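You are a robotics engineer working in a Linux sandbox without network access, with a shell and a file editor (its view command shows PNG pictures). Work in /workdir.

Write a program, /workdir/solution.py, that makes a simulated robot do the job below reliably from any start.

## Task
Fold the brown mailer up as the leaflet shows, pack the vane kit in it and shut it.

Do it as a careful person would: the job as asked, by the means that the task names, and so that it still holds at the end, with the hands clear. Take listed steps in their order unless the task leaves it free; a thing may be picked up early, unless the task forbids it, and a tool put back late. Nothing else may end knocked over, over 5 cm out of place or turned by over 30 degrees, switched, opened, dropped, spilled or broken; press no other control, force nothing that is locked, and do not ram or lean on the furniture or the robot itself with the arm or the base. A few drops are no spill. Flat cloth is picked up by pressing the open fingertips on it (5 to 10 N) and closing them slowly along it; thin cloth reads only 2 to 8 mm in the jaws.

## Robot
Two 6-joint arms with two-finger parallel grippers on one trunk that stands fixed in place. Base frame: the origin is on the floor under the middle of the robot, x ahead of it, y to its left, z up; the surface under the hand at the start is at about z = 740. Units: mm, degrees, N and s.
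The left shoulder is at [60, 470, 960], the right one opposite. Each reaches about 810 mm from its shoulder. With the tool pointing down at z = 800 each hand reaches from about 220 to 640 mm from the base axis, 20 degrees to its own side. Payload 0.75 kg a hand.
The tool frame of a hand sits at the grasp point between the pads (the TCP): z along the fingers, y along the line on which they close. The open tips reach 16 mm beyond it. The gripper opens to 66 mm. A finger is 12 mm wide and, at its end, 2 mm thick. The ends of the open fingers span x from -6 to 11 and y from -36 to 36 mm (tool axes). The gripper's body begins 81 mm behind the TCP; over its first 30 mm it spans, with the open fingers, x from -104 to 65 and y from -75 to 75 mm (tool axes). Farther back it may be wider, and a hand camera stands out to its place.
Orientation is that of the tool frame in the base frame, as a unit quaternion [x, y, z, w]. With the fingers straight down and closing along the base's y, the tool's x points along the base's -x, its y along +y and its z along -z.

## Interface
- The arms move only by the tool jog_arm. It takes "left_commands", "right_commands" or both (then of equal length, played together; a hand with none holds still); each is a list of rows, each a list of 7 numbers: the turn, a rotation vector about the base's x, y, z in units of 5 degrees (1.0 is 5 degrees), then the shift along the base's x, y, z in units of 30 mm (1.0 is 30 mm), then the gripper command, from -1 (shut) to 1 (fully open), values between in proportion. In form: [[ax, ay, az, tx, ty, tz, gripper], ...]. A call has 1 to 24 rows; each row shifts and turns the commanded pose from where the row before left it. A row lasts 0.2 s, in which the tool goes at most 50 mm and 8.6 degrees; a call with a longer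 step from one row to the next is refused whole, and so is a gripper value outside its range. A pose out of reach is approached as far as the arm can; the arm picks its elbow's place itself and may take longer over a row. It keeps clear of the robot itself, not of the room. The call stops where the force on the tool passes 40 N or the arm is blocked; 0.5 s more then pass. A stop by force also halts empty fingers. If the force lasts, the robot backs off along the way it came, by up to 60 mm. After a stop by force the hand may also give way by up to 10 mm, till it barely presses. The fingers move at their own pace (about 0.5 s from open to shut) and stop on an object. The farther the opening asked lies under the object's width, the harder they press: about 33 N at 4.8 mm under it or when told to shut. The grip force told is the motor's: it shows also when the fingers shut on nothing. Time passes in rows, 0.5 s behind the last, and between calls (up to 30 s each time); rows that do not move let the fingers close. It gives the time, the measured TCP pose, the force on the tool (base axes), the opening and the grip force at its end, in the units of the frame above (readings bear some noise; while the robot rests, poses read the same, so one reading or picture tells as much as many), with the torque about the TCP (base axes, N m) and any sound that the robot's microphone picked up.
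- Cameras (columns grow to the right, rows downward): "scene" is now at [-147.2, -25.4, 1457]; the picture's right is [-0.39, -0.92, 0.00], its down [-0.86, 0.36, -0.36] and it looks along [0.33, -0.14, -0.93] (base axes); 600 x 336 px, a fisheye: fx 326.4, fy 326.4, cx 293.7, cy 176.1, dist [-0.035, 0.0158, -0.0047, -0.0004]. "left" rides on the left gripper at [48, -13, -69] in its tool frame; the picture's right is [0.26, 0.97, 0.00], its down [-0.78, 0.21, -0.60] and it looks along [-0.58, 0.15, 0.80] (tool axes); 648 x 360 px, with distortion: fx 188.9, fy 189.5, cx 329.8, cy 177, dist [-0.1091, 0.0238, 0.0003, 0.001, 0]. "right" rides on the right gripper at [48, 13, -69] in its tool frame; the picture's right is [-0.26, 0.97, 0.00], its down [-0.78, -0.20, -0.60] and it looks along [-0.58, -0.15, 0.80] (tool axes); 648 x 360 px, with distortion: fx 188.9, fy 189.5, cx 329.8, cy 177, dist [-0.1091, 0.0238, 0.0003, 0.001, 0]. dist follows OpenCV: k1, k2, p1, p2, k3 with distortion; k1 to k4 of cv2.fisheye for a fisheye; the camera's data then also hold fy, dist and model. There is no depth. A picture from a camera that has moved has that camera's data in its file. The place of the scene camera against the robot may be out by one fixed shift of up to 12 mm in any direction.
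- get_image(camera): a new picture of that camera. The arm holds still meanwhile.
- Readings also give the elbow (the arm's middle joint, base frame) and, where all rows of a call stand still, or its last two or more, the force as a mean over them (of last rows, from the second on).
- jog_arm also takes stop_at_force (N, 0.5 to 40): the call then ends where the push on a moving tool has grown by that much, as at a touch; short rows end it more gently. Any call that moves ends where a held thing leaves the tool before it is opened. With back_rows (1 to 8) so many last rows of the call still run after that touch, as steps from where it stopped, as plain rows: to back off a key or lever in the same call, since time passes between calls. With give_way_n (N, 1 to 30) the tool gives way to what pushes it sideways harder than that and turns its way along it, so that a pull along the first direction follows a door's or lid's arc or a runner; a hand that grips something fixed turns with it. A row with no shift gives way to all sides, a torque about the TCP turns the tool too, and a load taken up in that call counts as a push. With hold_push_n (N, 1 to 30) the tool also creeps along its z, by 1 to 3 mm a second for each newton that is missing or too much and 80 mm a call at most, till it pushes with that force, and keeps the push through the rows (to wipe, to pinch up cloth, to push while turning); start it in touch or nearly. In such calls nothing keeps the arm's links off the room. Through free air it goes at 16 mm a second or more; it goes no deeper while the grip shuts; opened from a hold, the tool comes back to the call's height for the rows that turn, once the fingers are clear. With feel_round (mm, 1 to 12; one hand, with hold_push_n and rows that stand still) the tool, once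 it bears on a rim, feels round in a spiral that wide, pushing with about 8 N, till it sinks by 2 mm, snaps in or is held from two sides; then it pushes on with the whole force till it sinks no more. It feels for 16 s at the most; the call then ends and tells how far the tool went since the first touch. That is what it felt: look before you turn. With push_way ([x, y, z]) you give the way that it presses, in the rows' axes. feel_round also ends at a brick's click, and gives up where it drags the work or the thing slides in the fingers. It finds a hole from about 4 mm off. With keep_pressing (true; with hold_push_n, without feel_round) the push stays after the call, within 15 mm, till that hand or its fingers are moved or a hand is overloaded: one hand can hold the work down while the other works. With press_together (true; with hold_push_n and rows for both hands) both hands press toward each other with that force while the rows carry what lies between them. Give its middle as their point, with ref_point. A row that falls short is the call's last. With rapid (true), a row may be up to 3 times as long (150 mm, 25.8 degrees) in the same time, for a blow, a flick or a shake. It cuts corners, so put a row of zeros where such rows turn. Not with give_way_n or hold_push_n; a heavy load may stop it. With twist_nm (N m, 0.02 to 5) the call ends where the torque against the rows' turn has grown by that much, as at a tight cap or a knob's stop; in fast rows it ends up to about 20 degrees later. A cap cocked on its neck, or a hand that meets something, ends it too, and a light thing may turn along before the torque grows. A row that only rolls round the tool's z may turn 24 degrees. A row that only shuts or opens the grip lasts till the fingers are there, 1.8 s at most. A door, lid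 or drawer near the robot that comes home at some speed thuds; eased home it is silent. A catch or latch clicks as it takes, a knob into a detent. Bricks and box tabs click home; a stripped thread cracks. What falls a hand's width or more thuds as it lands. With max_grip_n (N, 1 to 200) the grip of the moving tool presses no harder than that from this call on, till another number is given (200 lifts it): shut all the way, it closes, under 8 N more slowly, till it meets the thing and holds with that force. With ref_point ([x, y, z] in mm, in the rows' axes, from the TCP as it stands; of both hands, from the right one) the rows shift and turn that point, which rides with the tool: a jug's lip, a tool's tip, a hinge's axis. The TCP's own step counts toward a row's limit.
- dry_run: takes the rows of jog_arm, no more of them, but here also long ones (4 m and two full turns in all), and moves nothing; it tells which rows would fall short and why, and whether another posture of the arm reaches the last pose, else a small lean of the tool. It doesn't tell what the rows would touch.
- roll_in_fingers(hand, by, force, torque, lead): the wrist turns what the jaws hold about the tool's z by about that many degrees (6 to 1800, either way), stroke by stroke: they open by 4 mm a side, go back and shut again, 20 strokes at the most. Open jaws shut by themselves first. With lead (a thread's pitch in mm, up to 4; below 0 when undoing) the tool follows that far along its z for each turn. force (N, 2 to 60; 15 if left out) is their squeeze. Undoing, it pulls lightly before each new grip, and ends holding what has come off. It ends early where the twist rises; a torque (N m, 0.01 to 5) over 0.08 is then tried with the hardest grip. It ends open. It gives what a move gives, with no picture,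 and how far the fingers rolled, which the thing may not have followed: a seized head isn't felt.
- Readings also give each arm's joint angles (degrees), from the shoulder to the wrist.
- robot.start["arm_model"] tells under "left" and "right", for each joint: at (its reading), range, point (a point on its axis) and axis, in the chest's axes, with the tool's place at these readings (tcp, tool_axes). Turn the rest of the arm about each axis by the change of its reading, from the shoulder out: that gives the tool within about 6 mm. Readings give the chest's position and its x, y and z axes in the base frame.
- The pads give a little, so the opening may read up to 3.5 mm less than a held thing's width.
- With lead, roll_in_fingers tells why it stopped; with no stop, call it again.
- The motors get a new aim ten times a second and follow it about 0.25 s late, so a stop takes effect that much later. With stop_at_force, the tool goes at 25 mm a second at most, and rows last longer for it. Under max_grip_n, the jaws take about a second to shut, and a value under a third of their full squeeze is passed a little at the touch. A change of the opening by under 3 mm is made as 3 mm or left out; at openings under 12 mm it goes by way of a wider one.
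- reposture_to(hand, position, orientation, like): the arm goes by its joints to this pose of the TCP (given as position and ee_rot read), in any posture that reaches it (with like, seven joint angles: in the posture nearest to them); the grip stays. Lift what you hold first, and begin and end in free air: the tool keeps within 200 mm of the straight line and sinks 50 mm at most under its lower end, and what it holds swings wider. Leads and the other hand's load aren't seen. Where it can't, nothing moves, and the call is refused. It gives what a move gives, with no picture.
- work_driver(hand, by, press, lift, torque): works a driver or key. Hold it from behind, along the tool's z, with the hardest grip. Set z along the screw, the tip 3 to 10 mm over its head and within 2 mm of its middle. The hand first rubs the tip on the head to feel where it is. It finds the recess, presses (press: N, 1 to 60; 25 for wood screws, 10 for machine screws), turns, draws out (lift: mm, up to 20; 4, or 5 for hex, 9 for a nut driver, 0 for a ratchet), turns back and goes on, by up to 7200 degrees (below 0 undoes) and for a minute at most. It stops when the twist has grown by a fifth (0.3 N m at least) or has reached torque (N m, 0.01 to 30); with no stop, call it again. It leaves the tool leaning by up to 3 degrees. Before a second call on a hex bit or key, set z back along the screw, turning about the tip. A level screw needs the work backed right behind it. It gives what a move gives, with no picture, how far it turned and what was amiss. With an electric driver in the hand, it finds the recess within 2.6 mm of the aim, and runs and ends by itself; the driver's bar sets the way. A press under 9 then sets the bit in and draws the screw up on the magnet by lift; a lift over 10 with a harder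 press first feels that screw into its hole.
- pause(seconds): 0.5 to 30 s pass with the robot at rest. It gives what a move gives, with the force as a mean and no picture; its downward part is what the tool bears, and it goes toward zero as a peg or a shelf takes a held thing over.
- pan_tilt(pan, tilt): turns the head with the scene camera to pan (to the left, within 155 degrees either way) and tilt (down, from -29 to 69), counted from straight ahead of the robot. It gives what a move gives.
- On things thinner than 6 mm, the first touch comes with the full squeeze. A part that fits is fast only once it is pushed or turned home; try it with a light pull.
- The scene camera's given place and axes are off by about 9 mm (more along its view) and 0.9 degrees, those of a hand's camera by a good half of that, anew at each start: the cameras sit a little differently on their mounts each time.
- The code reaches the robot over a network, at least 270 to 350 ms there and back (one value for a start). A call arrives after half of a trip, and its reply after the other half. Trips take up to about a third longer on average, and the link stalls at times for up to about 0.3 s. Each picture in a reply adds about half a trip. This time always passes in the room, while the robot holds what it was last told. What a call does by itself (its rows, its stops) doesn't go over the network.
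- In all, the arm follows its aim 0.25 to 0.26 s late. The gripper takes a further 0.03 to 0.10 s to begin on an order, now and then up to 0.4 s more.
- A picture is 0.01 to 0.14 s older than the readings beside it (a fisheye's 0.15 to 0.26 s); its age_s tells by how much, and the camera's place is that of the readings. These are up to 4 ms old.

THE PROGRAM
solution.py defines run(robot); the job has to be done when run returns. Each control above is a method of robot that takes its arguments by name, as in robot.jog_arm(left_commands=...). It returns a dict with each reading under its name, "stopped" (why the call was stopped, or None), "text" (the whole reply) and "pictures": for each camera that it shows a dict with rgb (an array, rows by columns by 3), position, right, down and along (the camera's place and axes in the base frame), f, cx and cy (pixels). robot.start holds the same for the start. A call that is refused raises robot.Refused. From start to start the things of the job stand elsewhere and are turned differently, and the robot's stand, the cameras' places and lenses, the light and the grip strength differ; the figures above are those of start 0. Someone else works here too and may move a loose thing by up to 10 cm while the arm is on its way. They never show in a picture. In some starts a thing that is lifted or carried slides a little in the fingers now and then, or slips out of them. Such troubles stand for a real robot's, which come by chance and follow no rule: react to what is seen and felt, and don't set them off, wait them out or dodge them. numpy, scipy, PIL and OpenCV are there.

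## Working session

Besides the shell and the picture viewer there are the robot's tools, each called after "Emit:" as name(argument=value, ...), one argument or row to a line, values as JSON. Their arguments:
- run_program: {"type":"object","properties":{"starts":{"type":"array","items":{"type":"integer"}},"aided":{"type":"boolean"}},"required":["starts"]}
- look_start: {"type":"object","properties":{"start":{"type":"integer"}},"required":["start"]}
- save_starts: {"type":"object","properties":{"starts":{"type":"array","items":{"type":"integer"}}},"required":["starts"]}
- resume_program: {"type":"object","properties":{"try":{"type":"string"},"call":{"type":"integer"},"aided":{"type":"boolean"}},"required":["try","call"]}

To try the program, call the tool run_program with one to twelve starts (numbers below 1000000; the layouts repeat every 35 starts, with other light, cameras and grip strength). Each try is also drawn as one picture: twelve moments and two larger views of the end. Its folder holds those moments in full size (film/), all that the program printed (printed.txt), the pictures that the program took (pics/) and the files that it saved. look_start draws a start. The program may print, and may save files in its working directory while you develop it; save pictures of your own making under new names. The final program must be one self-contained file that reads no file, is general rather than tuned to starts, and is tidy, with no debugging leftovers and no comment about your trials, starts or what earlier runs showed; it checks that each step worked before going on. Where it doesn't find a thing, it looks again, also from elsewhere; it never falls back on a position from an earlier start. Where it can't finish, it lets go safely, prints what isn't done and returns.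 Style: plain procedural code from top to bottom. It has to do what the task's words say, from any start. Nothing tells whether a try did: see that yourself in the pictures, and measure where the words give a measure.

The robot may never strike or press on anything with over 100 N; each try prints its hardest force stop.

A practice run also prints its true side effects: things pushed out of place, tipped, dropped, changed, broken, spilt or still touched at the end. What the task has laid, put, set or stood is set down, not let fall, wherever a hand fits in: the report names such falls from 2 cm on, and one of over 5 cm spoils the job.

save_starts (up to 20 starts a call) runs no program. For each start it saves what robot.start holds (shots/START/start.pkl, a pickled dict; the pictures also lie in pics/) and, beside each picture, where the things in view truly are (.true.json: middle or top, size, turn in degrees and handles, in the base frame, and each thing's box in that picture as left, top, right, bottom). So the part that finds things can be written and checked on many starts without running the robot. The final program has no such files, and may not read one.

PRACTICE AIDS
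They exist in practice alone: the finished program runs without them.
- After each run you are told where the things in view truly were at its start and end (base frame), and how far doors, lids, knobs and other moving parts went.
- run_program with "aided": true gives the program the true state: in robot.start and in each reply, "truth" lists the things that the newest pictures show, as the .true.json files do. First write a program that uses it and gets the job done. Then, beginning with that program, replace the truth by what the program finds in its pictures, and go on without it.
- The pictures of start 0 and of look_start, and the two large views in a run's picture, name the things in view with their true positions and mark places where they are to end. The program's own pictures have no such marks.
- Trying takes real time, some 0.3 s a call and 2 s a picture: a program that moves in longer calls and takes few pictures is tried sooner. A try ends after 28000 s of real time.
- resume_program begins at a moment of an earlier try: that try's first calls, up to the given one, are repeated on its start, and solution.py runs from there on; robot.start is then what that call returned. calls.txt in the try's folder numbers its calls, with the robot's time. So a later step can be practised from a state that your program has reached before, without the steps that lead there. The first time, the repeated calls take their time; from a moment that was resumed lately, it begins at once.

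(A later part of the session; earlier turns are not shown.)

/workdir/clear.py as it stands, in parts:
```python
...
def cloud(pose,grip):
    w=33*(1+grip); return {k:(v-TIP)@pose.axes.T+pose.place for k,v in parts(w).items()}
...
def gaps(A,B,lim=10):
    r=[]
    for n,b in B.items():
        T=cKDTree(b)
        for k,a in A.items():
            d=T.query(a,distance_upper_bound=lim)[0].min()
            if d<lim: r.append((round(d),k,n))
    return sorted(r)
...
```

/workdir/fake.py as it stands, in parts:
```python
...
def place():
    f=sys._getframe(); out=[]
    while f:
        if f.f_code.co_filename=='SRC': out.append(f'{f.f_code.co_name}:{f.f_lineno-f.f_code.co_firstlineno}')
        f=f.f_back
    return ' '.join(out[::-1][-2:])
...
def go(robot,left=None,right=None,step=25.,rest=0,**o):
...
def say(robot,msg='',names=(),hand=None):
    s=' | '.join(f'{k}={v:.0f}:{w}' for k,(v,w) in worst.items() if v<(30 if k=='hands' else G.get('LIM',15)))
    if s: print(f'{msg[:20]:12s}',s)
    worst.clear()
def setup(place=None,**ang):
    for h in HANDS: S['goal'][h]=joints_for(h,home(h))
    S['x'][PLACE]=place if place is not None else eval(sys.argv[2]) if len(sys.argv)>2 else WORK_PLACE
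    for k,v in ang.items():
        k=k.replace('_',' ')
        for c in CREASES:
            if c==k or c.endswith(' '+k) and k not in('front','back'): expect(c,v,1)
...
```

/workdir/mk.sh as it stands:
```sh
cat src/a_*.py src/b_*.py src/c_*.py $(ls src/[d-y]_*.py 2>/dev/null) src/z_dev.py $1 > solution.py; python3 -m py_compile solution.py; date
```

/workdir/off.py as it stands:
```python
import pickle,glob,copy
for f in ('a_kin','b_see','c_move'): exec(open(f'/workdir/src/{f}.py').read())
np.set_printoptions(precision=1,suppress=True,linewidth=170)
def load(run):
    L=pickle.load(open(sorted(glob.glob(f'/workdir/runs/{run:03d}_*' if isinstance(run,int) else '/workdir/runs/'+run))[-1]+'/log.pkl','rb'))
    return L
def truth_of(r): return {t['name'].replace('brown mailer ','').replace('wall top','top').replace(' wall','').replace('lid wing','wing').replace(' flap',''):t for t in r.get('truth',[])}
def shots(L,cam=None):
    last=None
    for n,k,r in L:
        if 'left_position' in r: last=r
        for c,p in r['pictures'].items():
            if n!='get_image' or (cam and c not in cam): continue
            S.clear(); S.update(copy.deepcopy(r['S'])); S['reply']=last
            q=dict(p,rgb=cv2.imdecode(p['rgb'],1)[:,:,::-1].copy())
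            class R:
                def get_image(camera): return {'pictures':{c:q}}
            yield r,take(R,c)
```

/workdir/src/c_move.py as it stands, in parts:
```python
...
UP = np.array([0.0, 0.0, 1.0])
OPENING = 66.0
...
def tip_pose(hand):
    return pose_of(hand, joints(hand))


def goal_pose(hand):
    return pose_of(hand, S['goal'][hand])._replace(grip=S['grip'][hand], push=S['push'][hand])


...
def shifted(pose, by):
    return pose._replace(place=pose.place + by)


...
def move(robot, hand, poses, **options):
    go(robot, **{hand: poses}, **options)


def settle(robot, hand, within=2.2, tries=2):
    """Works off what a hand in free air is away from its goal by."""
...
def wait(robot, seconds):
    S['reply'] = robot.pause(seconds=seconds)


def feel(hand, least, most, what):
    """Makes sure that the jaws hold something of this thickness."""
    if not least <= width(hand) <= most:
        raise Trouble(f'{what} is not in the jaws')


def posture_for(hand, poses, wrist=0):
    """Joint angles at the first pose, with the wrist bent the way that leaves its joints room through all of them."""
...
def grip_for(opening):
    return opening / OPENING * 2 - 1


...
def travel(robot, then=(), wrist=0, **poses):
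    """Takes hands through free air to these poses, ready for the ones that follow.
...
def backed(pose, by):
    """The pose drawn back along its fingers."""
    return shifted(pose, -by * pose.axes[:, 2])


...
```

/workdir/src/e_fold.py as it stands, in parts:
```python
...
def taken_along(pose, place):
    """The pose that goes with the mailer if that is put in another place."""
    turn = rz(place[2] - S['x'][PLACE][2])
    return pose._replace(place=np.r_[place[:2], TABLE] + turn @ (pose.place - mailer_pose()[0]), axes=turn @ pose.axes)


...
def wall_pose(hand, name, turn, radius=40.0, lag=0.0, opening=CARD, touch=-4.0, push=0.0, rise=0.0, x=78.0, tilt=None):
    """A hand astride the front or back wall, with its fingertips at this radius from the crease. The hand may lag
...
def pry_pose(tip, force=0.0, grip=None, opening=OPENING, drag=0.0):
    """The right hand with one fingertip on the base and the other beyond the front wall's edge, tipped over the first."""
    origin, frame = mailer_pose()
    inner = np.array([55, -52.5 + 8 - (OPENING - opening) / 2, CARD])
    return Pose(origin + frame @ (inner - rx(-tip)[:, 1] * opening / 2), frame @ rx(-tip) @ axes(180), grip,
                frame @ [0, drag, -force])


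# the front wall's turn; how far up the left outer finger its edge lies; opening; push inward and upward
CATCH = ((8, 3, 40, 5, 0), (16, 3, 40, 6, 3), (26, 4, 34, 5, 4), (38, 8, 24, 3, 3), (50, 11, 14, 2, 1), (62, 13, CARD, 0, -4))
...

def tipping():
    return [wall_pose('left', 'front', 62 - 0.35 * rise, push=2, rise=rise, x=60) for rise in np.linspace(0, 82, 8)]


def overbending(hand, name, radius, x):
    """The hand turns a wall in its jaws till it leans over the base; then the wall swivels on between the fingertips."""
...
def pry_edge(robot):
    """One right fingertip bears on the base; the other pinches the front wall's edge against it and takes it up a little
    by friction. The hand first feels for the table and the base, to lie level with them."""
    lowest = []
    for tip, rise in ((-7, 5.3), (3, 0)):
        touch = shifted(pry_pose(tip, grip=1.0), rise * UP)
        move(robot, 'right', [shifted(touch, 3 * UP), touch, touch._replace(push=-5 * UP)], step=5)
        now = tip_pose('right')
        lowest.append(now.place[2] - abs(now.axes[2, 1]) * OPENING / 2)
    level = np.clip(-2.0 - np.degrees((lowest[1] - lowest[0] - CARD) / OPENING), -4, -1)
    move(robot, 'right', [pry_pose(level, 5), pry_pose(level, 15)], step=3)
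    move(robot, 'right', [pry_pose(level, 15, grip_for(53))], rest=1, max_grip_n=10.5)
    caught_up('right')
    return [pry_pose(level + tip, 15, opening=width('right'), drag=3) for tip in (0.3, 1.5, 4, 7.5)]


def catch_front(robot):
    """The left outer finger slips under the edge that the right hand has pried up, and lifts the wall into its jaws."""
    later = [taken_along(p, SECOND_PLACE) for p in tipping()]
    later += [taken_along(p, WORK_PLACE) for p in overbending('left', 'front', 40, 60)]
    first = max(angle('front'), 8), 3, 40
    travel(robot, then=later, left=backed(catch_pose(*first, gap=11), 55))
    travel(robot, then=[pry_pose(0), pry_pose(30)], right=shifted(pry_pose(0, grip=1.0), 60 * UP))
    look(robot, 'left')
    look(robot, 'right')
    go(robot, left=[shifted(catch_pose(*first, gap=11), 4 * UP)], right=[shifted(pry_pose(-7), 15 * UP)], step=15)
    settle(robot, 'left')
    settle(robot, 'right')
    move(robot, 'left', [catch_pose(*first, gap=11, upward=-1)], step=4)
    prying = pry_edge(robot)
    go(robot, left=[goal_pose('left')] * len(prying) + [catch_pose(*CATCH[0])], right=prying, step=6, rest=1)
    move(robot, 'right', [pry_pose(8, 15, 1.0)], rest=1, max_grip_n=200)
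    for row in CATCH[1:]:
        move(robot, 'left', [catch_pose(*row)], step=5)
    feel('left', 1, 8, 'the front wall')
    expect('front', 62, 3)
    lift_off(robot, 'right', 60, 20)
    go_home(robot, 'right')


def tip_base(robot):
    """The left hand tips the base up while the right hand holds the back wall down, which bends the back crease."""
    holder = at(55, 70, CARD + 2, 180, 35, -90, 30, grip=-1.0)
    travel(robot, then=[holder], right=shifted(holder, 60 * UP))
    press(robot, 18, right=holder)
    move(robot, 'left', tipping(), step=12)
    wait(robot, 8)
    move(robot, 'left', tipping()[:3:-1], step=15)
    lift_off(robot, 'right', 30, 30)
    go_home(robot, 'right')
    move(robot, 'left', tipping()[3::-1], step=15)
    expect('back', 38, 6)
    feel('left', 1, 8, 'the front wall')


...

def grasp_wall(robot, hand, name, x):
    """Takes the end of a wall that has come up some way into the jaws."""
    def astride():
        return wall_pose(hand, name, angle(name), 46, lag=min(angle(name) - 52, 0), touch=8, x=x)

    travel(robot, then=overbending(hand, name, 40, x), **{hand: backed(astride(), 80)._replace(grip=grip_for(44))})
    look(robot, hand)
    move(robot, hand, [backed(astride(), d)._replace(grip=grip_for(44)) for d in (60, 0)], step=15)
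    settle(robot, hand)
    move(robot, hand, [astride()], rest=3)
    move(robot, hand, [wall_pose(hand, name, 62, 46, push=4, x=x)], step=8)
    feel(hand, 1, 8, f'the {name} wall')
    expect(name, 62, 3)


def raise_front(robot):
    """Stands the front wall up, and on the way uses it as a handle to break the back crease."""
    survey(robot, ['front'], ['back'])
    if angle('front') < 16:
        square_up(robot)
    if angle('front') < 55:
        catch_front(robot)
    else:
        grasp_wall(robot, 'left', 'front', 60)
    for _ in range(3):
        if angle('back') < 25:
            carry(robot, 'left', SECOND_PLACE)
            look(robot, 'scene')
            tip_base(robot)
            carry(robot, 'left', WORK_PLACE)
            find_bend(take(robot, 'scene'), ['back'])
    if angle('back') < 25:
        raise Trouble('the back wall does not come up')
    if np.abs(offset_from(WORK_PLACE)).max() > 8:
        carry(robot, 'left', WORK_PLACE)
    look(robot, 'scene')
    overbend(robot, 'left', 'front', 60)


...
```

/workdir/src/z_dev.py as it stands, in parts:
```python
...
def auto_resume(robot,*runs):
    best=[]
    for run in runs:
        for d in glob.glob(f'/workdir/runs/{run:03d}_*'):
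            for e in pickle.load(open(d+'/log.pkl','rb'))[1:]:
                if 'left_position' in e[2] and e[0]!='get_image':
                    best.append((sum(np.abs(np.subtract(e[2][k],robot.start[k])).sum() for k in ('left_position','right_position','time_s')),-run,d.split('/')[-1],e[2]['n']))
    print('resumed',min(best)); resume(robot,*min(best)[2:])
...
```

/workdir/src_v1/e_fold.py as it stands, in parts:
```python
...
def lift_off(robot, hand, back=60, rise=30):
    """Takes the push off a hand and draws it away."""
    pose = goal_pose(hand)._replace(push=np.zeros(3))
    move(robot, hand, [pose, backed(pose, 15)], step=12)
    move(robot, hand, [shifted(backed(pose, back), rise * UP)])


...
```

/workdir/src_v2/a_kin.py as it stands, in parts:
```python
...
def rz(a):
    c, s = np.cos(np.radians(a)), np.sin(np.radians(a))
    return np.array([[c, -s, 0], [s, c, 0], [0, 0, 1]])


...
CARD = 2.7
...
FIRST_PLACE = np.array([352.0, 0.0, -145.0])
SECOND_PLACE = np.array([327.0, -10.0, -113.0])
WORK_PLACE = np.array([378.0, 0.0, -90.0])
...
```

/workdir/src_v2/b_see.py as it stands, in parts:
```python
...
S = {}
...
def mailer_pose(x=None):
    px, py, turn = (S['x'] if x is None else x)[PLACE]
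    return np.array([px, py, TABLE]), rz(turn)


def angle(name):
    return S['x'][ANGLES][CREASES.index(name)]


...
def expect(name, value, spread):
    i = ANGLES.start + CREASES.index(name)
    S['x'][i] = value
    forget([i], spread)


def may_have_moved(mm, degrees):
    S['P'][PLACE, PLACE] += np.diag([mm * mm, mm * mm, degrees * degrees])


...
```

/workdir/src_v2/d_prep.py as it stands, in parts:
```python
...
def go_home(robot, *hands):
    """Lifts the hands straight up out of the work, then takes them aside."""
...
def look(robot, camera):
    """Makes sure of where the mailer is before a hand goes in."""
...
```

```bash
cd /workdir; cat clear.py | head -70; cat > f5.py <<'E'
def main(robot):
    setup(FIRST_PLACE)
    R=pry_pose(8,15,1.0); CR=cloud(R,1.0)
    for x in (45,60,75):
      for tilt in (0,10,20):
        for P in (26,30,35,40):
            out=[]
            for turn,plane,op in ((8,P,66),(22,P,56),(38,max(P,38),2.7)):
                touch=(7.4-2*np.cos(np.radians(P)))/np.sin(np.radians(P))-5.1*np.sin(np.radians(tilt))
                p=wall_pose('left','front',turn,53-touch,turn-plane,op,touch,x=x,tilt=tilt+1e-6)
                C=cloud(p,grip_for(op)); g=gaps({k:v[::2] for k,v in C.items()},CR,60)
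                t=min((v[:,2].min()-740,k) for k,v in C.items() if k not in('tip','finger'))
                out.append(f"T{t[0]:.0f}{t[1]} f{C['finger'][:,2].min()-740:.0f} H{g[0][0] if g else 60:.0f}")
                if turn==8: q=posture_for('left',[p])
            show(x,tilt,P,' | '.join(out),q.round())
E
python3 fake.py f5.py
```

```text
for f in ('a_kin','b_see','c_move'): exec(open(f'/workdir/src/{f}.py').read())
from scipy.spatial import cKDTree
import pickle
np.set_printoptions(precision=0,suppress=True,linewidth=170)
def boot():
    class R: start=pickle.load(open('/workdir/shots/9/start.pkl','rb'))
    globals()['reposture']=lambda r,h,q: rest_where_it_is(h)
    start_state(R); S['x'][PLACE]=[320,0,-90]
def loft(a,b,step=4.):
    # a,b: (x0,x1,y0,y1,z)
    a,b=np.array(a,float),np.array(b,float); P=[]
    n=int(abs(a[4]-b[4])/step)+2
    for i,t in enumerate(np.linspace(0,1,n)):
        x0,x1,y0,y1,z=a+(b-a)*t
        X,Y=np.meshgrid(np.linspace(x0,x1,int(abs(x1-x0)/step)+2),np.linspace(y0,y1,int(abs(y1-y0)/step)+2))
        m=np.ones(X.shape,bool)
        if 0<i<n-1: m[1:-1,1:-1]=False
        P.append(np.c_[X[m],Y[m],np.full(m.sum(),z)])
    return np.concatenate(P)
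def box(x0,x1,y0,y1,z0,z1,step=6): return loft((x0,x1,y0,y1,z0),(x0,x1,y0,y1,z1),step)
BODY={'rail':box(-35,35,-75,75,-81,-115),'motor':box(-30,30,-35,35,-115,-215),'cam':box(35,66,-28,28,-66,-105),'d405':box(-104,-35,-23,23,-95,-150)}
_c={}
def parts(w):
    w=round(w)
    if w not in _c:
        h=w/2; f=np.r_[loft((-1.8,8.4,h,h+2,16),(-23,21,h+4,h+28,-48),3),loft((-23,21,h+4,h+28,-48),(-30,30,h,h+30,-81))]
        f=np.r_[f,f*[1,-1,1]]
        _c[w]=dict(tip=f[f[:,2]>-5],finger=f[f[:,2]<=-5],**BODY)
    return _c[w]
def cloud(pose,grip):
    w=33*(1+grip); return {k:(v-TIP)@pose.axes.T+pose.place for k,v in parts(w).items()}
def mailer_cloud(ang,step=3.):
    a=np.zeros(16)
    for k,v in ang.items():
        for i,c in enumerate(CREASES):
            if c==k or c.endswith(' '+k) and k not in('front','back'): a[i]=v
    fr=panel_frames(a,S['lying']); o,M=mailer_pose(); out={}
    for n,(_,_,_,ol) in PANELS.items():
        if n not in _c:
            ol=np.array(ol,np.float32); lo,hi=ol.min(0),ol.max(0)
            G=np.stack(np.meshgrid(np.linspace(lo[0],hi[0],int((hi[0]-lo[0])/step)+2),np.linspace(lo[1],hi[1],int((hi[1]-lo[1])/step)+2)),-1).reshape(-1,2)
            _c[n]=np.array([[*g,1.35] for g in G if cv2.pointPolygonTest(ol,(float(g[0]),float(g[1])),True)>-0.5])
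        R,t=fr[n]; out[n]=(_c[n]@R.T+t)@M.T+o
    return out
def gaps(A,B,lim=10):
    r=[]
    for n,b in B.items():
        T=cKDTree(b)
        for k,a in A.items():
            d=T.query(a,distance_upper_bound=lim)[0].min()
            if d<lim: r.append((round(d),k,n))
    return sorted(r)
def chest(v): return (v[:,0]-np.clip(195-(v[:,2]-850)*0.3,165,195)).min()
def okq(hand,pose):
    q=joints_for(hand,pose); p,_=forward(hand,q)
    return not(np.linalg.norm(p+pose.axes@TIP-pose.place)>1 or q[1]>64 or q[2]<20 or abs(q[3])>160 or abs(q[5])>160 or q[4]<12 or q[4]>120)
def search(hand,cands,grip,angs,others=(),top=6,skip=()):
    T=cKDTree(np.concatenate([v for a in angs for n,v in mailer_cloud(a).items() if n not in skip and v[:,2].max()>748]+[v for o in others for v in cloud(*o).values()]))
    r=[]
    for c in cands:
        pose=at(*c)
        if not okq(hand,pose): continue
        C=cloud(pose,grip); v=np.concatenate([x[::3] for k,x in C.items() if k!='tip'])
        r.append((round(min(T.query(np.r_[v,C['tip'][::3]],distance_upper_bound=30)[0].min(),chest(v)-5,v[:,2].min()-735,30)),c))
    r.sort(key=lambda t:-t[0])
    for d,c in r[:top]: print(d,c,joints_for(hand,at(*c)))
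def check(tag,hand,pose,grip,angs=(),other=None,lim=8):
    q=joints_for(hand,pose); C=cloud(pose,grip); s=''
    p,_=forward(hand,q)
    if np.linalg.norm(p+pose.axes@TIP-pose.place)>1 or q[1]>68 or q[2]<8 or abs(q[3])>165 or abs(q[5])>165 or q[4]<12 or q[4]>120: s+=' JOINTS!'
45 0 26 T7rail f2 H23 | T15rail f14 H22 | T27rail f30 H20 [-53.  37. 133.   3. -54.  90.]
45 0 30 T14rail f3 H19 | T22rail f16 H18 | T28rail f31 H21 [-53.  35. 132.   3. -47.  89.]
45 0 35 T23rail f6 H12 | T31rail f18 H12 | T28rail f32 H22 [-53.  33. 131.   3. -38.  89.]
45 0 40 T32rail f8 H6 | T40rail f20 H6 | T33rail f33 H20 [-53.  31. 129.   3. -30.  88.]
45 10 26 T4rail f1 H23 | T12rail f14 H22 | T23rail f29 H31 [ -45.   38.  132. -157.   55.  -99.]
45 10 30 T11rail f3 H19 | T19rail f15 H18 | T24rail f30 H32 [ -45.   36.  131. -155.   48. -102.]
45 10 35 T19rail f5 H12 | T28rail f17 H12 | T25rail f31 H33 [ -46.   33.  129. -152.   40. -107.]
45 10 40 T28rail f7 H6 | T36rail f19 H6 | T29rail f32 H31 [ -46.   32.  127. -147.   32. -113.]
45 20 26 T-0rail f0 H24 | T8rail f13 H22 | T17rail f28 H36 [ -38.   39.  128. -137.   56. -109.]
45 20 30 T6rail f2 H19 | T15rail f14 H19 | T18rail f29 H37 [ -39.   37.  128. -134.   51. -113.]
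45 20 35 T14rail f4 H13 | T23rail f16 H13 | T19rail f30 H38 [ -39.   35.  126. -129.   44. -121.]
45 20 40 T22rail f6 H6 | T31rail f18 H7 | T23rail f31 H35 [ -40.   34.  124. -123.   38. -130.]
60 0 26 T7rail f2 H23 | T15rail f14 H22 | T27rail f30 H20 [-50.  38. 133.   6. -54.  89.]
60 0 30 T14rail f3 H19 | T22rail f16 H18 | T28rail f31 H21 [-50.  35. 132.   6. -47.  88.]
60 0 35 T23rail f6 H12 | T31rail f18 H12 | T28rail f32 H22 [-50.  33. 130.   7. -38.  88.]
60 0 40 T32rail f8 H6 | T40rail f20 H6 | T33rail f33 H20 [-50.  31. 128.   8. -30.  86.]
60 10 26 T4rail f1 H24 | T12rail f14 H23 | T23rail f29 H33 [ -42.   38.  131. -153.   55. -100.]
60 10 30 T11rail f3 H20 | T19rail f15 H19 | T24rail f30 H34 [ -42.   36.  130. -152.   48. -103.]
60 10 35 T19rail f5 H13 | T28rail f17 H13 | T25rail f31 H35 [ -43.   34.  129. -148.   40. -108.]
60 10 40 T28rail f7 H6 | T36rail f19 H7 | T29rail f32 H33 [ -43.   32.  127. -143.   32. -115.]
60 20 26 T-0rail f0 H26 | T8rail f13 H25 | T17rail f28 H41 [ -36.   40.  127. -134.   56. -110.]
60 20 30 T6rail f2 H21 | T15rail f14 H21 | T18rail f29 H42 [ -36.   38.  127. -131.   51. -115.]
60 20 35 T14rail f4 H16 | T23rail f16 H15 | T19rail f30 H43 [ -37.   36.  125. -126.   44. -122.]
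60 20 40 T22rail f6 H9 | T31rail f18 H10 | T23rail f31 H40 [ -37.   34.  123. -119.   38. -131.]
75 0 26 T7rail f2 H23 | T15rail f14 H22 | T27rail f30 H20 [-47.  38. 132.   9. -54.  88.]
75 0 30 T14rail f3 H19 | T22rail f16 H18 | T28rail f31 H21 [-47.  35. 132.  10. -47.  87.]
75 0 35 T23rail f6 H12 | T31rail f18 H12 | T28rail f32 H22 [-47.  33. 130.  11. -38.  86.]
75 0 40 T32rail f8 H6 | T40rail f20 H6 | T33rail f33 H20 [-47.  31. 128.  12. -29.  84.]
75 10 26 T4rail f1 H27 | T12rail f14 H26 | T23rail f29 H35 [ -39.   38.  130. -150.   54. -101.]
75 10 30 T11rail f3 H22 | T19rail f15 H22 | T24rail f30 H36 [ -40.   36.  130. -148.   48. -104.]
75 10 35 T19rail f5 H16 | T28rail f17 H17 | T25rail f31 H37 [ -40.   34.  128. -144.   40. -110.]
75 10 40 T28rail f7 H11 | T36rail f19 H12 | T29rail f32 H35 [ -41.   32.  126. -139.   32. -117.]
75 20 26 T-0rail f0 H32 | T8rail f13 H31 | T17rail f28 H46 [ -33.   40.  126. -130.   56. -111.]
75 20 30 T6rail f2 H29 | T15rail f14 H28 | T18rail f29 H47 [ -34.   38.  125. -127.   51. -116.]
75 20 35 T14rail f4 H25 | T23rail f16 H25 | T19rail f30 H48 [ -34.   36.  124. -123.   45. -124.]
75 20 40 T22rail f6 H22 | T31rail f18 H22 | T23rail f31 H45 [ -35.   34.  122. -116.   39. -133.]
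```

```bash
cd /workdir; python3 - <<'E'
p='src/e_fold.py'; s=open(p).read()
a=s.index("# the front wall's turn; how far"); b=s.index('def tipping')
s=s[:a]+'''def scoop_pose(turn, lag=0.0, opening=CARD, push=0.0, gap=0.0):
    """The left hand, low and from the front, with its lower finger under the front wall's edge or a gap short of it."""
    pose = wall_pose('left', 'front', turn, 43, lag, opening, 10, push, x=32, tilt=15)
    return shifted(pose, -gap * mailer_pose()[1][:, 1])


'''+s[b:]
s=s.replace("inner = np.array([55,","inner = np.array([45,")
a=s.index('def catch_front'); b=s.index('def tip_base')
s=s[:a]+'''def break_front(robot):
    """The left hand slips a finger under the edge that the right one pries up, scoops the wall into its jaws and bends it."""
    bending = [scoop_pose(turn, push=turn / 15) for turn in (40, 55, 70, 85, 100)]
    travel(robot, then=bending, left=shifted(scoop_pose(8, -23, OPENING, gap=40), 30 * UP))
    travel(robot, then=[pry_pose(0)], right=shifted(pry_pose(0, grip=1.0), 60 * UP))
    look(robot, 'left')
    look(robot, 'right')
    go(robot, left=[shifted(scoop_pose(8, -23, OPENING, gap=21), 4 * UP)], right=[shifted(pry_pose(-7), 15 * UP)], step=15)
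    settle(robot, 'left')
    settle(robot, 'right')
    prying = pry_edge(robot)
    go(robot, left=[scoop_pose(8, -23, OPENING, 1.5, gap=20)] * len(prying) + [scoop_pose(8, -23, OPENING, 1)], right=prying, step=6, rest=1)
    go(robot, left=[scoop_pose(*row) for row in ((12, -19, 60), (20, -13, 45), (27, -9, 32), (34, -4, 18), (40, 0))],
       right=[pry_pose(6, 15, 1.0)], step=6, rest=1, max_grip_n=200)
    feel('left', 1, 8, 'the front wall')
    expect('front', 40, 4)
    lift_off(robot, 'right', 70, 20)
    go_home(robot, 'right')
    move(robot, 'left', bending, step=8)
    wait(robot, 3)
    move(robot, 'left', [scoop_pose(75, push=2), scoop_pose(52)], step=10)
    move(robot, 'left', [scoop_pose(50, 0, 30)], rest=1)
    lift_off(robot, 'left', 40, 20)
    expect('front', 48, 6)
    may_have_moved(6, 3)


'''+s[b:]
s=s.replace("""    if angle('front') < 16:
        square_up(robot)
    if angle('front') < 55:
        catch_front(robot)
    else:
        grasp_wall(robot, 'left', 'front', 60)
""","""    if angle('front') < 28:
        square_up(robot)
        break_front(robot)
    grasp_wall(robot, 'left', 'front', 60, [taken_along(p, SECOND_PLACE) for p in tipping()])
""")
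s=s.replace("def grasp_wall(robot, hand, name, x):","def grasp_wall(robot, hand, name, x, then=()):")
s=s.replace("travel(robot, then=overbending(hand, name, 40, x), **{hand: backed(astride(), 80)._replace(grip=grip_for(44))})",
"""then = [*then, *(taken_along(p, WORK_PLACE) for p in overbending(hand, name, 40, x))]
    travel(robot, then, **{hand: backed(astride(), 80)._replace(grip=grip_for(44))})""")
open(p,'w').write(s)
E
cat > f4.py <<'E'
WIDTH=2.5
def main(robot):
    global survey, square_up, pry_edge, is_packed, look, width
    def survey(robot,*a): go_home(robot)
    square_up=lambda r:0
    for d in ((0,0,0),(-8,6,4),(8,-6,-4),(-8,-6,-4),(8,6,4)):
        setup(FIRST_PLACE+d,front=0); width=lambda h:61
        break_front(robot); say(robot,'front'); show(S['goal']['left'])
        grasp_wall(robot, 'left', 'front', 60, [taken_along(p, SECOND_PLACE) for p in tipping()]); say(robot,'grasp'); show(S['goal']['left'])
E
python3 fake.py f4.py
cat > e24.py <<'E'
def main(robot):
    auto_resume(robot,69)
    survey(robot,['front'],['back'])
    break_front(robot)
    grasp_wall(robot, 'left', 'front', 60, [taken_along(p, SECOND_PLACE) for p in tipping()])
E
sh mk.sh e24.py
```

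```text
front        l.joint=9:[-49  51  62 166 -79 -81]@break_front:18 | l.chest=-11:d405@break_front:3 | l.table=13:rail@break_front:11 | r.chest=14:rail@break_front:10 pry_edge:6 | hands=2:finger/d405@break_front:10 pry_edge:6
[-44.  17. 125.  93. -22.   7.]
[-31.  43.  95. 117. -64. -12.]
front        l.joint=10:[-50  47  69 165 -75 -84]@break_front:18 | l.chest=-34:d405@break_front:3 | l.table=13:rail@break_front:11 | r.chest=-0:rail@break_front:10 pry_edge:6 | hands=2:finger/d405@break_front:10 pry_edge:6
[-47.  15. 129.  81. -18.  13.]
[-31.  40. 103. 112. -59.  -9.]
front        l.joint=8:[-49  54  55 167 -84 -79]@break_front:18 | l.chest=13:d405@break_front:3 | l.table=13:rail@break_front:11 | hands=2:finger/d405@break_front:10 pry_edge:6
[-41.  20. 120. 101. -26.   3.]
[-30.  47.  87. 121. -68. -15.]
front        l.joint=8:[-50  52  60 167 -81 -79]@break_front:18 | l.chest=-3:d405@break_front:3 | l.table=13:rail@break_front:11 | r.chest=10:cam@break_front:10 pry_edge:6 | hands=2:finger/d405@break_front:10 pry_edge:6
[-43.  18. 123.  98. -25.   5.]
[-31.  45.  91. 120. -67. -13.]
front        l.joint=10:[-48  49  64 165 -77 -84]@break_front:18 | l.chest=-18:d405@break_front:3 | l.table=13:rail@break_front:11 | hands=2:finger/d405@break_front:10 pry_edge:6
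[-45.  16. 127.  87. -19.   9.]
[-30.  42.  99. 114. -61. -11.]
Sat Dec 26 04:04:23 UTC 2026
```

```bash
cd /workdir; python3 - <<'E'
p='src/e_fold.py'; s=open(p).read()
s=s.replace("""    return shifted(pose, -gap * mailer_pose()[1][:, 1])


def tipping""","""    return shifted(pose, -gap * mailer_pose()[1][:, 1])._replace(axes=pose.axes @ rz(180))


def tipping""")
s=s.replace("scoop_pose(8, -23, OPENING, gap=40), 30 * UP","scoop_pose(8, -23, OPENING, gap=45), 30 * UP").replace("gap=21), 4 * UP","gap=38), 4 * UP")
s=s.replace("""    go(robot, left=[scoop_pose(8, -23, OPENING, 1.5, gap=20)] * len(prying) + [scoop_pose(8, -23, OPENING, 1)], right=prying, step=6, rest=1)""",
"""    go(robot, left=[scoop_pose(8, -23, OPENING, 1.5, gap) for gap in (34, 29, 24, 18, 0)], right=prying, step=6, rest=1)""")
open(p,'w').write(s)
E
python3 fake.py f4.py; sh mk.sh e24.py
```

```text
front        l.table=12:rail@break_front:11 | r.chest=14:rail@break_front:10 pry_edge:6 | hands=1:cam/rail@break_front:12
[-43.  18. 124. -87.  23.   7.]
[-31.  43.  95. 117. -64. -12.]
front        l.chest=7:cam@break_front:3 | l.table=12:rail@break_front:11 | r.chest=-0:rail@break_front:10 pry_edge:6 | hands=1:cam/rail@break_front:12
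[-46.  15. 129. -98.  19.  13.]
[-31.  40. 103. 112. -59.  -9.]
front        l.table=12:rail@break_front:11 | hands=1:cam/rail@break_front:12
[-40.  20. 120. -78.  27.   3.]
[-30.  47.  87. 121. -68. -15.]
front        l.table=12:rail@break_front:11 | r.chest=10:cam@break_front:10 pry_edge:6 | hands=1:cam/rail@break_front:12
[-42.  19. 122. -82.  26.   5.]
[-31.  45.  91. 120. -67. -13.]
front        l.table=12:rail@break_front:11 | hands=1:cam/rail@break_front:12
[-44.  17. 126. -93.  20.   9.]
[-30.  42.  99. 114. -61. -11.]
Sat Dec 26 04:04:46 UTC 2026
```

```bash
cd /workdir; sed -i 's/push, x=32, tilt=15/push, x=44, tilt=16/; s/inner = np.array(\[45,/inner = np.array([46,/; s/right=\[pry_pose(6, 15, 1.0)\]/right=[pry_pose(6, 15, 1.0), pry_pose(11, 15)]/' src/e_fold.py; python3 fake.py f4.py | grep -v '^\['; sh mk.sh e24.py
```

```text
front        l.table=12:rail@break_front:11 | r.chest=13:rail@break_front:10 pry_edge:6 | hands=11:finger/d405@break_front:11
front        l.table=12:rail@break_front:11 | r.chest=-1:rail@break_front:10 pry_edge:6 | hands=11:finger/d405@break_front:11
front        l.table=12:rail@break_front:11 | hands=11:finger/d405@break_front:11
front        l.table=12:rail@break_front:11 | r.chest=10:cam@break_front:10 pry_edge:6 | hands=11:finger/d405@break_front:11
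front        l.table=12:rail@break_front:11 | hands=11:finger/d405@break_front:11
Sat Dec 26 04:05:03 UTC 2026
```

Emit:
resume_program(
  try="069_start36",
  call=95,
  aided=true,
)

```text
start 36: the program ran to its end; ended at 207 s after 11 calls; force stops 1, the hardest at 40 N; side effects: none; picture: runs/071_start36/film.png
truly, at the start (base frame, mm): brown mailer middle [231.0, 85.0, 741.0], turned -90.0 degrees; vane kit middle [334.0, -221.0, 753.0], turned -3.0 degrees; brown mailer inside top [235.0, 85.0, 743.0], turned -90.0 degrees; brown mailer right back ear middle [310.0, -22.0, 741.0], turned to 0.0 degrees (shut 90.0, open 0.0); brown mailer right inner wall middle [232.0, -89.0, 741.0], turned to 0.0 degrees (shut 90.0, open 0.0); brown mailer right lid wing middle [389.0, -10.0, 741.0], turned to 0.0 degrees (shut 90.0, open 0.0); brown mailer right wall top middle [232.0, -60.0, 741.0], turned to 0.0 degrees (shut 90.0, open 0.0); brown mailer right outer wall middle [232.0, -30.0, 741.0], turned to -0.0 degrees (shut 90.0, open 0.0); brown mailer back wall middle [310.0, 86.0, 741.0], turned to -0.0 degrees (shut 90.0, open 0.0); brown mailer left back ear middle [308.0, 194.0, 741.0], turned to 0.0 degrees (shut 90.0, open 0.0); brown mailer lid middle [388.0, 86.0, 741.0], turned to -0.0 degrees (shut 90.0, open 0.0); brown mailer left lid wing middle [388.0, 182.0, 741.0], turned to 0.0 degrees (shut 90.0, open 0.0); brown mailer left outer wall middle [231.0, 200.0, 741.0], turned to -0.0 degrees (shut 90.0, open 0.0); brown mailer left wall top middle [230.0, 230.0, 741.0], turned to 0.0 degrees (shut 90.0, open 0.0); brown mailer tuck flap middle [461.0, 87.0, 741.0], turned to -0.0 degrees (shut 90.0, open 0.0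); brown mailer left inner wall middle [230.0, 259.0, 741.0], turned to 0.0 degrees (shut 90.0, open 0.0)
truly, at the end (base frame, mm): brown mailer middle [342.0, -8.0, 742.0], turned -141.0 degrees; vane kit middle [464.0, -327.0, 753.0], turned -25.0 degrees; brown mailer inside top [345.0, -11.0, 743.0], turned -141.0 degrees; brown mailer front wall middle [292.0, 53.0, 742.0], turned to 0.9 degrees (shut 90.0, open 0.0); brown mailer right front ear middle [210.0, -16.0, 742.0], turned to 0.1 degrees (shut 90.0, open 0.0); brown mailer left front ear middle [376.0, 121.0, 742.0], turned to 0.0 degrees (shut 90.0, open 0.0); brown mailer right outer wall middle [253.0, -81.0, 742.0], turned to 0.1 degrees (shut 90.0, open 0.0); brown mailer right wall top middle [230.0, -100.0, 742.0], turned to 0.0 degrees (shut 90.0, open 0.0); brown mailer left outer wall middle [431.0, 65.0, 742.0], turned to 0.1 degrees (shut 90.0, open 0.0); brown mailer right inner wall middle [208.0, -119.0, 742.0], turned to 0.0 degrees (shut 90.0, open 0.0); brown mailer left wall top middle [454.0, 84.0, 742.0], turned to -0.1 degrees (shut 90.0, open 0.0); brown mailer back wall middle [392.0, -69.0, 742.0], turned to 0.1 degrees (shut 90.0, open 0.0); brown mailer right back ear middle [308.0, -136.0, 742.0], turned to 0.3 degrees (shut 90.0, open 0.0); brown mailer left inner wall middle [477.0, 103.0, 742.0], turned to 0.1 degrees (shut 90.0, open 0.0); brown mailer left back ear middle [475.0, 1.0, 742.0], turned to 0.1 degrees (shut 90.0, open 0.0); brown mailer lid middle [442.0, -129.0, 742.0], turned to 0.0 degrees (shut 90.0, open 0.0)
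truly, parts that move: brown mailer right back ear turns from 90 (shut) to 0 (open) degrees: 0 at the start, 0 to 0.3 on the way, 0.3 at the end; brown mailer right inner wall turns from 90 (shut) to 0 (open) degrees: 0 at the start, 0 to 0 on the way, 0 at the end; brown mailer right lid wing turns from 90 (shut) to 0 (open) degrees: 0 at the start, 0 to 0.3 on the way, 0.3 at the end; brown mailer right wall top turns from 90 (shut) to 0 (open) degrees: 0 at the start, 0 to 0 on the way, 0 at the end; brown mailer right outer wall turns from 90 (shut) to 0 (open) degrees: -0 at the start, -0 to 0.1 on the way, 0.1 at the end; brown mailer back wall turns from 90 (shut) to 0 (open) degrees: -0 at the start, -0 to 0.1 on the way, 0.1 at the end; brown mailer left back ear turns from 90 (shut) to 0 (open) degrees: 0 at the start, 0 to 0.1 on the way, 0.1 at the end; brown mailer lid turns from 90 (shut) to 0 (open) degrees: -0 at the start, -0 to -0 on the way, 0 at the end
resumed (np.float64(5.599999999999881), -69, '069_start36', 95)
TROUBLE stopped in row 5 (left hand): the force on the tool passed its limit at 40 N (the readings are from after the stop); the commanded pose is now the measured one
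```

```bash
cd /workdir; python3 sm.py 71 100 140 F | cut -c1-200
```

```text
== 071_start36
100 break_front:6 look:3 F0 M342,-8,-141 right est[349.6 -12.2 -141. ] F0 0.96
101 break_front:7 F0 M342,-8,-141 l[-44 -118 33] lag[0 0 -1] F[0 -2 2] w65.8 r[46 -77 12] lag[0 1 -2] F[7 4 1] w65.6 
102 break_front:10 pry_edge:6 F0 M342,-8,-141 r[45 -78 2] lag[-1 -1 -2] F[7 5 9] w65.2 
103 break_front:10 pry_edge:6 F0 M342,-8,-141 r[46 -77 3] lag[0 0 -1] F[3 1 18] w65.8 
104 break_front:10 pry_edge:10 F0 M342,-8,-141 r[46 -77 0] lag[0 0 -1] F[6 4 24] w65.5 
105 break_front:10 pry_edge:11 F0 M340,-6,-141 r[46 -78 0] lag[0 -1 -1] F[6 2 24] w60.0 
106 break_front:11 F1 M342,-8,-141 l[-44 -110 31] lag[0 -30 0] F[1 1 2] w65.6 r[45 -76 6] lag[-1 1 1] F[5 3 1] w54.0 STOP stopped in row 5 (left hand): the force on the too
```

```bash
cd /workdir; python3 - <<'E'
import pickle
L=pickle.load(open('/workdir/runs/071_start36/log.pkl','rb'))
n,k,r=L[-1]; print(r['text'][-1500:]); import numpy as np; np.set_printoptions(precision=2,suppress=True); print(np.array(k['left_commands'])*[5,5,5,30,30,30,1])
E
ls runs/071_start36/film
```

```text
time_s: 206.9
left_position: [309.2, 113.4, 783.9]
left_ee_rot: [-0.267, 0.816, -0.513, 0.014]
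left_ft_force: [0.5, -1.5, 1.9]
left_torque: [0.16, 0.03, 0.02]
left_gripper_width: 65.6
left_gripper_force: 0.2
left_joint angles: [45.2, 34.3, 0.0, 135.9, 152.1, 52.9, -68.4]
left_elbow: [214.2, 315.0, 1174.1]
right_position: [263.8, 18.5, 761.0]
right_ee_rot: [-0.347, 0.938, -0.005, -0.005]
right_ft_force: [-2.3, -5.5, 1.1]
right_torque: [0.12, -0.02, -0.02]
right_gripper_width: 54.0
right_gripper_force: 0.1
right_joint angles: [67.3, 50.5, 0.0, 68.3, 0.1, 62.0, 26.7]
right_elbow: [164.0, -221.8, 1104.9]
left joints allow a turn about the tool's z of: [100.0, -110.0]
right joints allow a turn about the tool's z of: [140.0, -200.0]
chest position: [-0.1, 0.1, 960.1]
chest axes: [[1.0, -0.0001, 0.0], [0.0001, 1.0, 0.0], [0.0, 0.0, 1.0]]
head pan, tilt: [-0.1, 50.1]
stops so far: 1, the hardest at 40 N
stopped in row 5 (left hand): the force on the tool passed its limit at 40 N (the readings are from after the stop); the commanded pose is now the measured one
[[ 0.32  0.31 -0.07  1.06 -1.4  -5.94  1.  ]
 [ 0.01  0.44  0.    2.41 -3.87 -0.47  1.  ]
 [ 0.02 -0.01 -0.09  2.86 -3.96 -0.02  1.  ]
 [ 0.01  0.01 -0.01  3.69 -4.67 -0.01  1.  ]
 [ 0.01  0.01 -0.01  3.69 -4.67 -0.01  1.  ]
 [ 0.01  0.01 -0.01  3.69 -4.67 -0.01  1.  ]
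 [ 0.01  0.01 -0.01  3.69 -4.67 -0.01  1.  ]
 [ 0.    0.    0.    0.    0.    0.    1.  ]]
00_178s.png
01_178s.png
02_180s.png
03_180s.png
04_180s.png
05_190s.png
06_190s.png
07_205s.png
08_205s.png
09_205s.png
10_207s.png
11_207s.png
```

View /workdir/runs/071_start36/film.png

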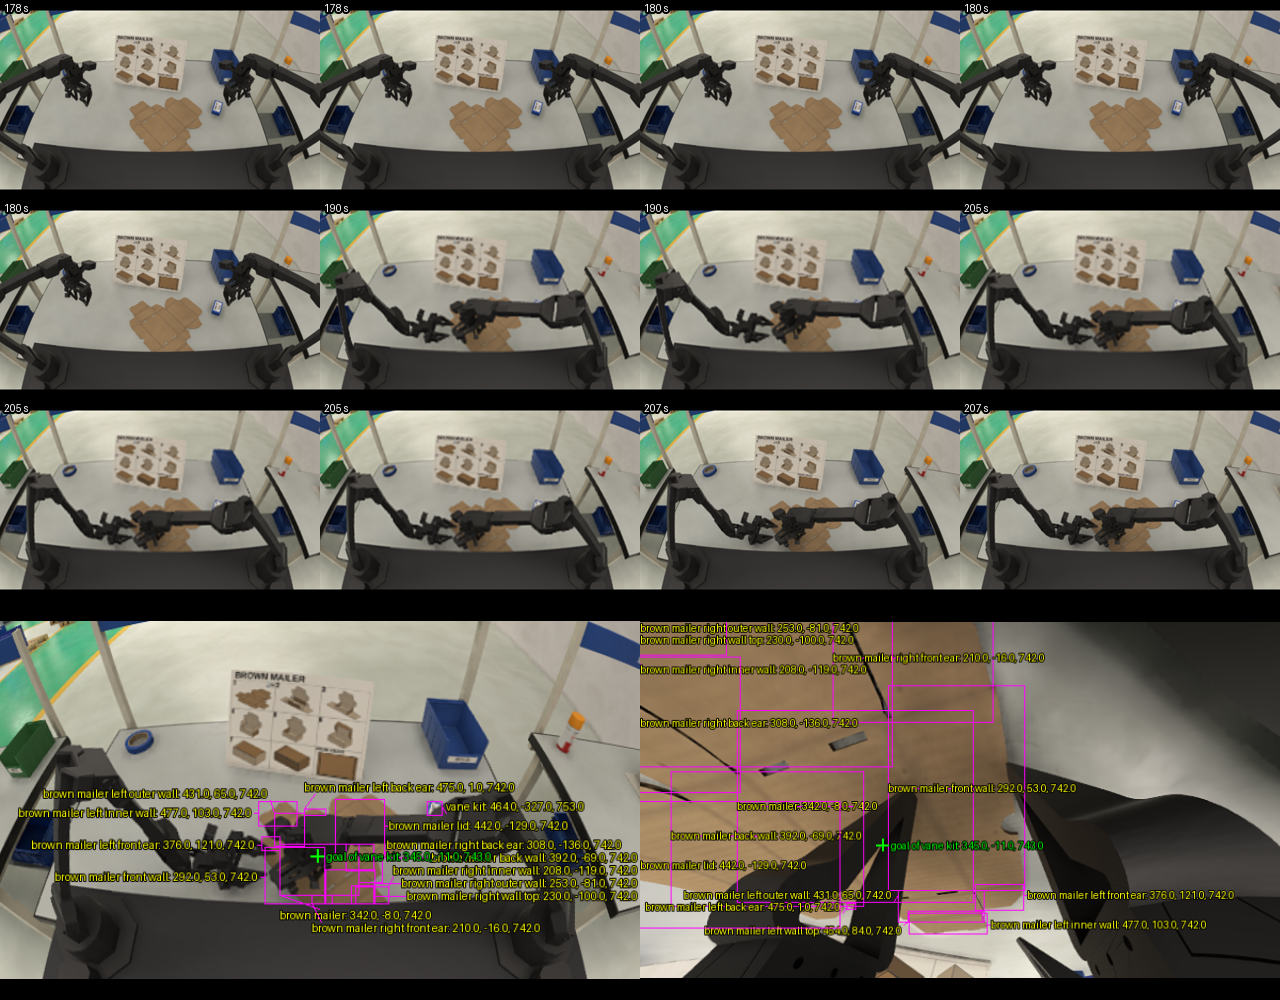

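```bash
cd /workdir; python3 - <<'E'
p='src/e_fold.py'; s=open(p).read()
a=s.index("def scoop_pose"); b=s.index('def tipping')
s=s[:a]+'''def scoop_pose(turn, lag=0.0, opening=CARD, push=0.0):
    """The left hand, low and from the front, with the front wall's edge on its lower finger."""
    pose = wall_pose('left', 'front', turn, 43, lag, opening, 10, push, x=44, tilt=16)
    return pose._replace(axes=pose.axes @ rz(180))


def skimming(gap, height, push=0.0):
    """The same hand a gap short of the edge, with that finger at this height over the table."""
    return shifted(scoop_pose(8, -23, OPENING, push), mailer_pose()[1] @ [0, -gap, height])


'''+s[b:]
s=s.replace("shifted(scoop_pose(8, -23, OPENING, gap=45), 30 * UP)","skimming(48, 30)")
a=s.index("    go(robot, left=[shifted(scoop_pose(8"); b=s.index("    go(robot, left=[scoop_pose(*row)")
s=s[:a]+'''    go(robot, left=[skimming(48, 8)], right=[shifted(pry_pose(-7), 15 * UP)], step=15)
    settle(robot, 'right')
    move(robot, 'left', [skimming(48, 0), skimming(48, 0, 3)], step=4)
    height = tip_pose('left').place[2] - goal_pose('left').place[2] + 3
    move(robot, 'left', [skimming(48, height + 1), skimming(36, height)], step=5)
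    height -= tip_pose('left').place[2] - goal_pose('left').place[2]
    prying = pry_edge(robot)
    go(robot, left=[skimming(gap, height) for gap in (32, 28, 24, 18, 1)], right=prying, step=6, rest=1)
'''+s[b:]
s=s.replace("((12, -19, 60), (20, -13, 45)","((14, -17, 58), (20, -13, 45)").replace("(0.3, 1.5, 4, 7.5)","(0.3, 1.5, 4.5, 8.5)")
open(p,'w').write(s)
E
sh mk.sh e24.py
```

```text
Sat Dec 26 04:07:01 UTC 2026
```

Emit:
resume_program(
  try="069_start36",
  call=95,
  aided=true,
)

```text
start 36: the program ran to its end; ended at 253 s after 31 calls; force stops 0; side effects: vk box front is still touched; picture: runs/072_start36/film.png
truly, at the start (base frame, mm): brown mailer middle [231.0, 85.0, 741.0], turned -90.0 degrees; vane kit middle [334.0, -221.0, 753.0], turned -3.0 degrees; brown mailer inside top [235.0, 85.0, 743.0], turned -90.0 degrees; brown mailer right back ear middle [310.0, -22.0, 741.0], turned to 0.0 degrees (shut 90.0, open 0.0); brown mailer right inner wall middle [232.0, -89.0, 741.0], turned to 0.0 degrees (shut 90.0, open 0.0); brown mailer right lid wing middle [389.0, -10.0, 741.0], turned to 0.0 degrees (shut 90.0, open 0.0); brown mailer right wall top middle [232.0, -60.0, 741.0], turned to 0.0 degrees (shut 90.0, open 0.0); brown mailer right outer wall middle [232.0, -30.0, 741.0], turned to -0.0 degrees (shut 90.0, open 0.0); brown mailer back wall middle [310.0, 86.0, 741.0], turned to -0.0 degrees (shut 90.0, open 0.0); brown mailer left back ear middle [308.0, 194.0, 741.0], turned to 0.0 degrees (shut 90.0, open 0.0); brown mailer lid middle [388.0, 86.0, 741.0], turned to -0.0 degrees (shut 90.0, open 0.0); brown mailer left lid wing middle [388.0, 182.0, 741.0], turned to 0.0 degrees (shut 90.0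, open 0.0); brown mailer left outer wall middle [231.0, 200.0, 741.0], turned to -0.0 degrees (shut 90.0, open 0.0); brown mailer left wall top middle [230.0, 230.0, 741.0], turned to 0.0 degrees (shut 90.0, open 0.0); brown mailer tuck flap middle [461.0, 87.0, 741.0], turned to -0.0 degrees (shut 90.0, open 0.0); brown mailer left inner wall middle [230.0, 259.0, 741.0], turned to 0.0 degrees (shut 90.0, open 0.0)
truly, at the end (base frame, mm): brown mailer middle [348.0, -15.0, 741.0], turned -141.0 degrees; vane kit middle [464.0, -327.0, 753.0], turned -25.0 degrees; brown mailer inside top [350.0, -19.0, 743.0], turned -141.0 degrees; brown mailer left front ear middle [389.0, 105.0, 762.0], turned to 0.0 degrees (shut 90.0, open 0.0); brown mailer front wall middle [305.0, 37.0, 763.0], turned to 55.4 degrees (shut 90.0, open 0.0); brown mailer left outer wall middle [437.0, 58.0, 742.0], turned to 0.4 degrees (shut 90.0, open 0.0); brown mailer left wall top middle [460.0, 77.0, 742.0], turned to -0.1 degrees (shut 90.0, open 0.0); brown mailer left inner wall middle [482.0, 95.0, 742.0], turned to 0.1 degrees (shut 90.0, open 0.0); brown mailer left back ear middle [480.0, -7.0, 742.0], turned to 1.3 degrees (shut 90.0, open 0.0); brown mailer right front ear middle [222.0, -32.0, 762.0], turned to 0.1 degrees (shut 90.0, open 0.0); brown mailer back wall middle [398.0, -77.0, 742.0], turned to 0.0 degrees (shut 90.0, open 0.0); brown mailer right outer wall middle [259.0, -88.0, 742.0], turned to 0.2 degrees (shut 90.0, open 0.0); brown mailer right wall top middle [236.0, -107.0, 742.0], turned to 0.0 degrees (shut 90.0, open 0.0); brown mailer right back ear middle [314.0, -144.0, 742.0], turned to 0.3 degrees (shut 90.0, open 0.0); brown mailer left lid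 wing middle [522.0, -76.0, 742.0], turned to 1.3 degrees (shut 90.0, open 0.0); brown mailer lid middle [447.0, -136.0, 742.0], turned to 0.1 degrees (shut 90.0, open 0.0)
truly, parts that move: brown mailer right back ear turns from 90 (shut) to 0 (open) degrees: 0 at the start, 0 to 0.3 on the way, 0.3 at the end; brown mailer right inner wall turns from 90 (shut) to 0 (open) degrees: 0 at the start, 0 to 0 on the way, 0 at the end; brown mailer right lid wing turns from 90 (shut) to 0 (open) degrees: 0 at the start, 0 to 0.3 on the way, 0.3 at the end; brown mailer right wall top turns from 90 (shut) to 0 (open) degrees: 0 at the start, 0 to 0 on the way, 0 at the end; brown mailer right outer wall turns from 90 (shut) to 0 (open) degrees: -0 at the start, -0 to 0.3 on the way, 0.2 at the end; brown mailer back wall turns from 90 (shut) to 0 (open) degrees: -0 at the start, -0 to 1.4 on the way, 0 at the end; brown mailer left back ear turns from 90 (shut) to 0 (open) degrees: 0 at the start, 0 to 1.3 on the way, 1.3 at the end; brown mailer lid turns from 90 (shut) to 0 (open) degrees: -0 at the start, -0 to 0.1 on the way, 0.1 at the end
resumed (np.float64(5.599999999999881), -69, '069_start36', 95)
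```

```bash
cd /workdir; python3 sm.py 72 100 140 F | cut -c1-200
```

```text
== 072_start36
100 break_front:6 look:3 F0 M342,-8,-141 right est[349.5 -12. -141. ] F0 0.96
101 break_front:7 F0 M342,-8,-141 l[-44 -127 37] lag[0 1 -1] F[-1 -3 2] w65.8 r[46 -76 12] lag[0 1 -1] F[6 3 1] w65.6 
102 break_front:9 F0 M342,-8,-141 l[-43 -128 31] lag[1 0 0] F[-2 -9 11] w65.2 
103 break_front:11 F0 M342,-8,-141 l[-44 -115 35] lag[0 1 1] F[-1 -2 2] w65.8 
104 break_front:13 pry_edge:6 F0 M342,-8,-141 r[46 -77 2] lag[0 0 -2] F[7 5 10] w65.0 
105 break_front:13 pry_edge:6 F0 M342,-8,-141 r[45 -77 3] lag[-1 0 -1] F[-1 0 17] w65.9 
106 break_front:13 pry_edge:10 F0 M342,-8,-141 r[45 -77 0] lag[-1 1 -1] F[4 3 21] w65.7 
107 break_front:13 pry_edge:11 F0 M341,-7,-141 r[45 -77 0] lag[-1 1 -1] F[-1 0 25] w60.5 
108 break_front:14 F10 M341,-7,-141 l[-42 -83 31] lag[2 -2 -2] F[0 -5 2] w66.0 r[45 -77 5] lag[-1 0 -1] F[-6 -7 18] w60.0 
109 break_front:15 F34 M343,-13,-143 l[-42 -87 25] lag[2 -1 -4] F[0 -2 -4] w2.6 r[45 -76 8] lag[-1 1 -1] F[-4 -2 18] w65.5 
110 break_front:19 lift_off:3 F34 M343,-14,-143/1 r[48 -74 15] lag[2 0 -9] F[-6 -3 -2] w66.0 
111 break_front:19 lift_off:4 F34 M344,-14,-143/1 r[48 -65 91] lag[2 -2 -7] F[1 -1 -2] w66.0 
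112 break_front:20 go_home:5 F34 M344,-15,-143/1 r[46 -63 125] lag[0 1 -5] F[1 0 -3] w66.0 
113 go_home:6 travel:13 F33 M345,-15,-143/2 r[201 220 233] lag[-1 1 3] F[-5 1 0] w66.0 
114 break_front:21 F82 M351,-19,-140 l[-42 -49 46] lag[3 0 2] F[-1 -6 13] w4.3 
115 break_front:22 wait:1 F83 M351,-19,-140 
116 break_front:23 F50 M346,-15,-141 l[-43 -77 36] lag[1 2 0] F[2 3 -2] w2.3 
117 break_front:24 F46 M347,-15,-141 l[-44 -71 40] lag[0 -1 -3] F[0 -1 -2] w30.2 
118 break_front:25 lift_off:3 F46 M347,-15,-141 l[-48 -78 51] lag[0 0 -3] F[-1 4 -3] w30.2 
119 break_front:25 lift_off:4 F46 M347,-15,-141 l[-53 -94 92] lag[2 0 -1] F[0 3 -2] w30.2 
120 grasp_wall:6 travel:10 M347,-15,-141 l[-184 -52 392] lag[-1 -1 -2] F[0 2 -2] w30.2 
121 travel:11 reposture:3 F46 M347,-15,-141 
122 grasp_wall:6 travel:13 F46 M347,-15,-141 l[-120 -119 77] lag[-1 -2 -1] F[2 -3 2] w44.2 
123 grasp_wall:7 look:3 F46 M347,-15,-141 left est[353.7 -10.3 -141.3] F49 0.85
124 grasp_wall:8 F46 M347,-15,-141 l[-59 -82 37] lag[1 1 1] F[0 -3 2] w44.2 
125 grasp_wall:10 F48 M347,-15,-141 l[-59 -80 37] lag[1 3 1] F[2 -4 4] w2.3 
126 grasp_wall:11 F55 M348,-15,-140 l[-59 -75 40] lag[1 -1 -2] F[2 -4 6] w2.6 
```

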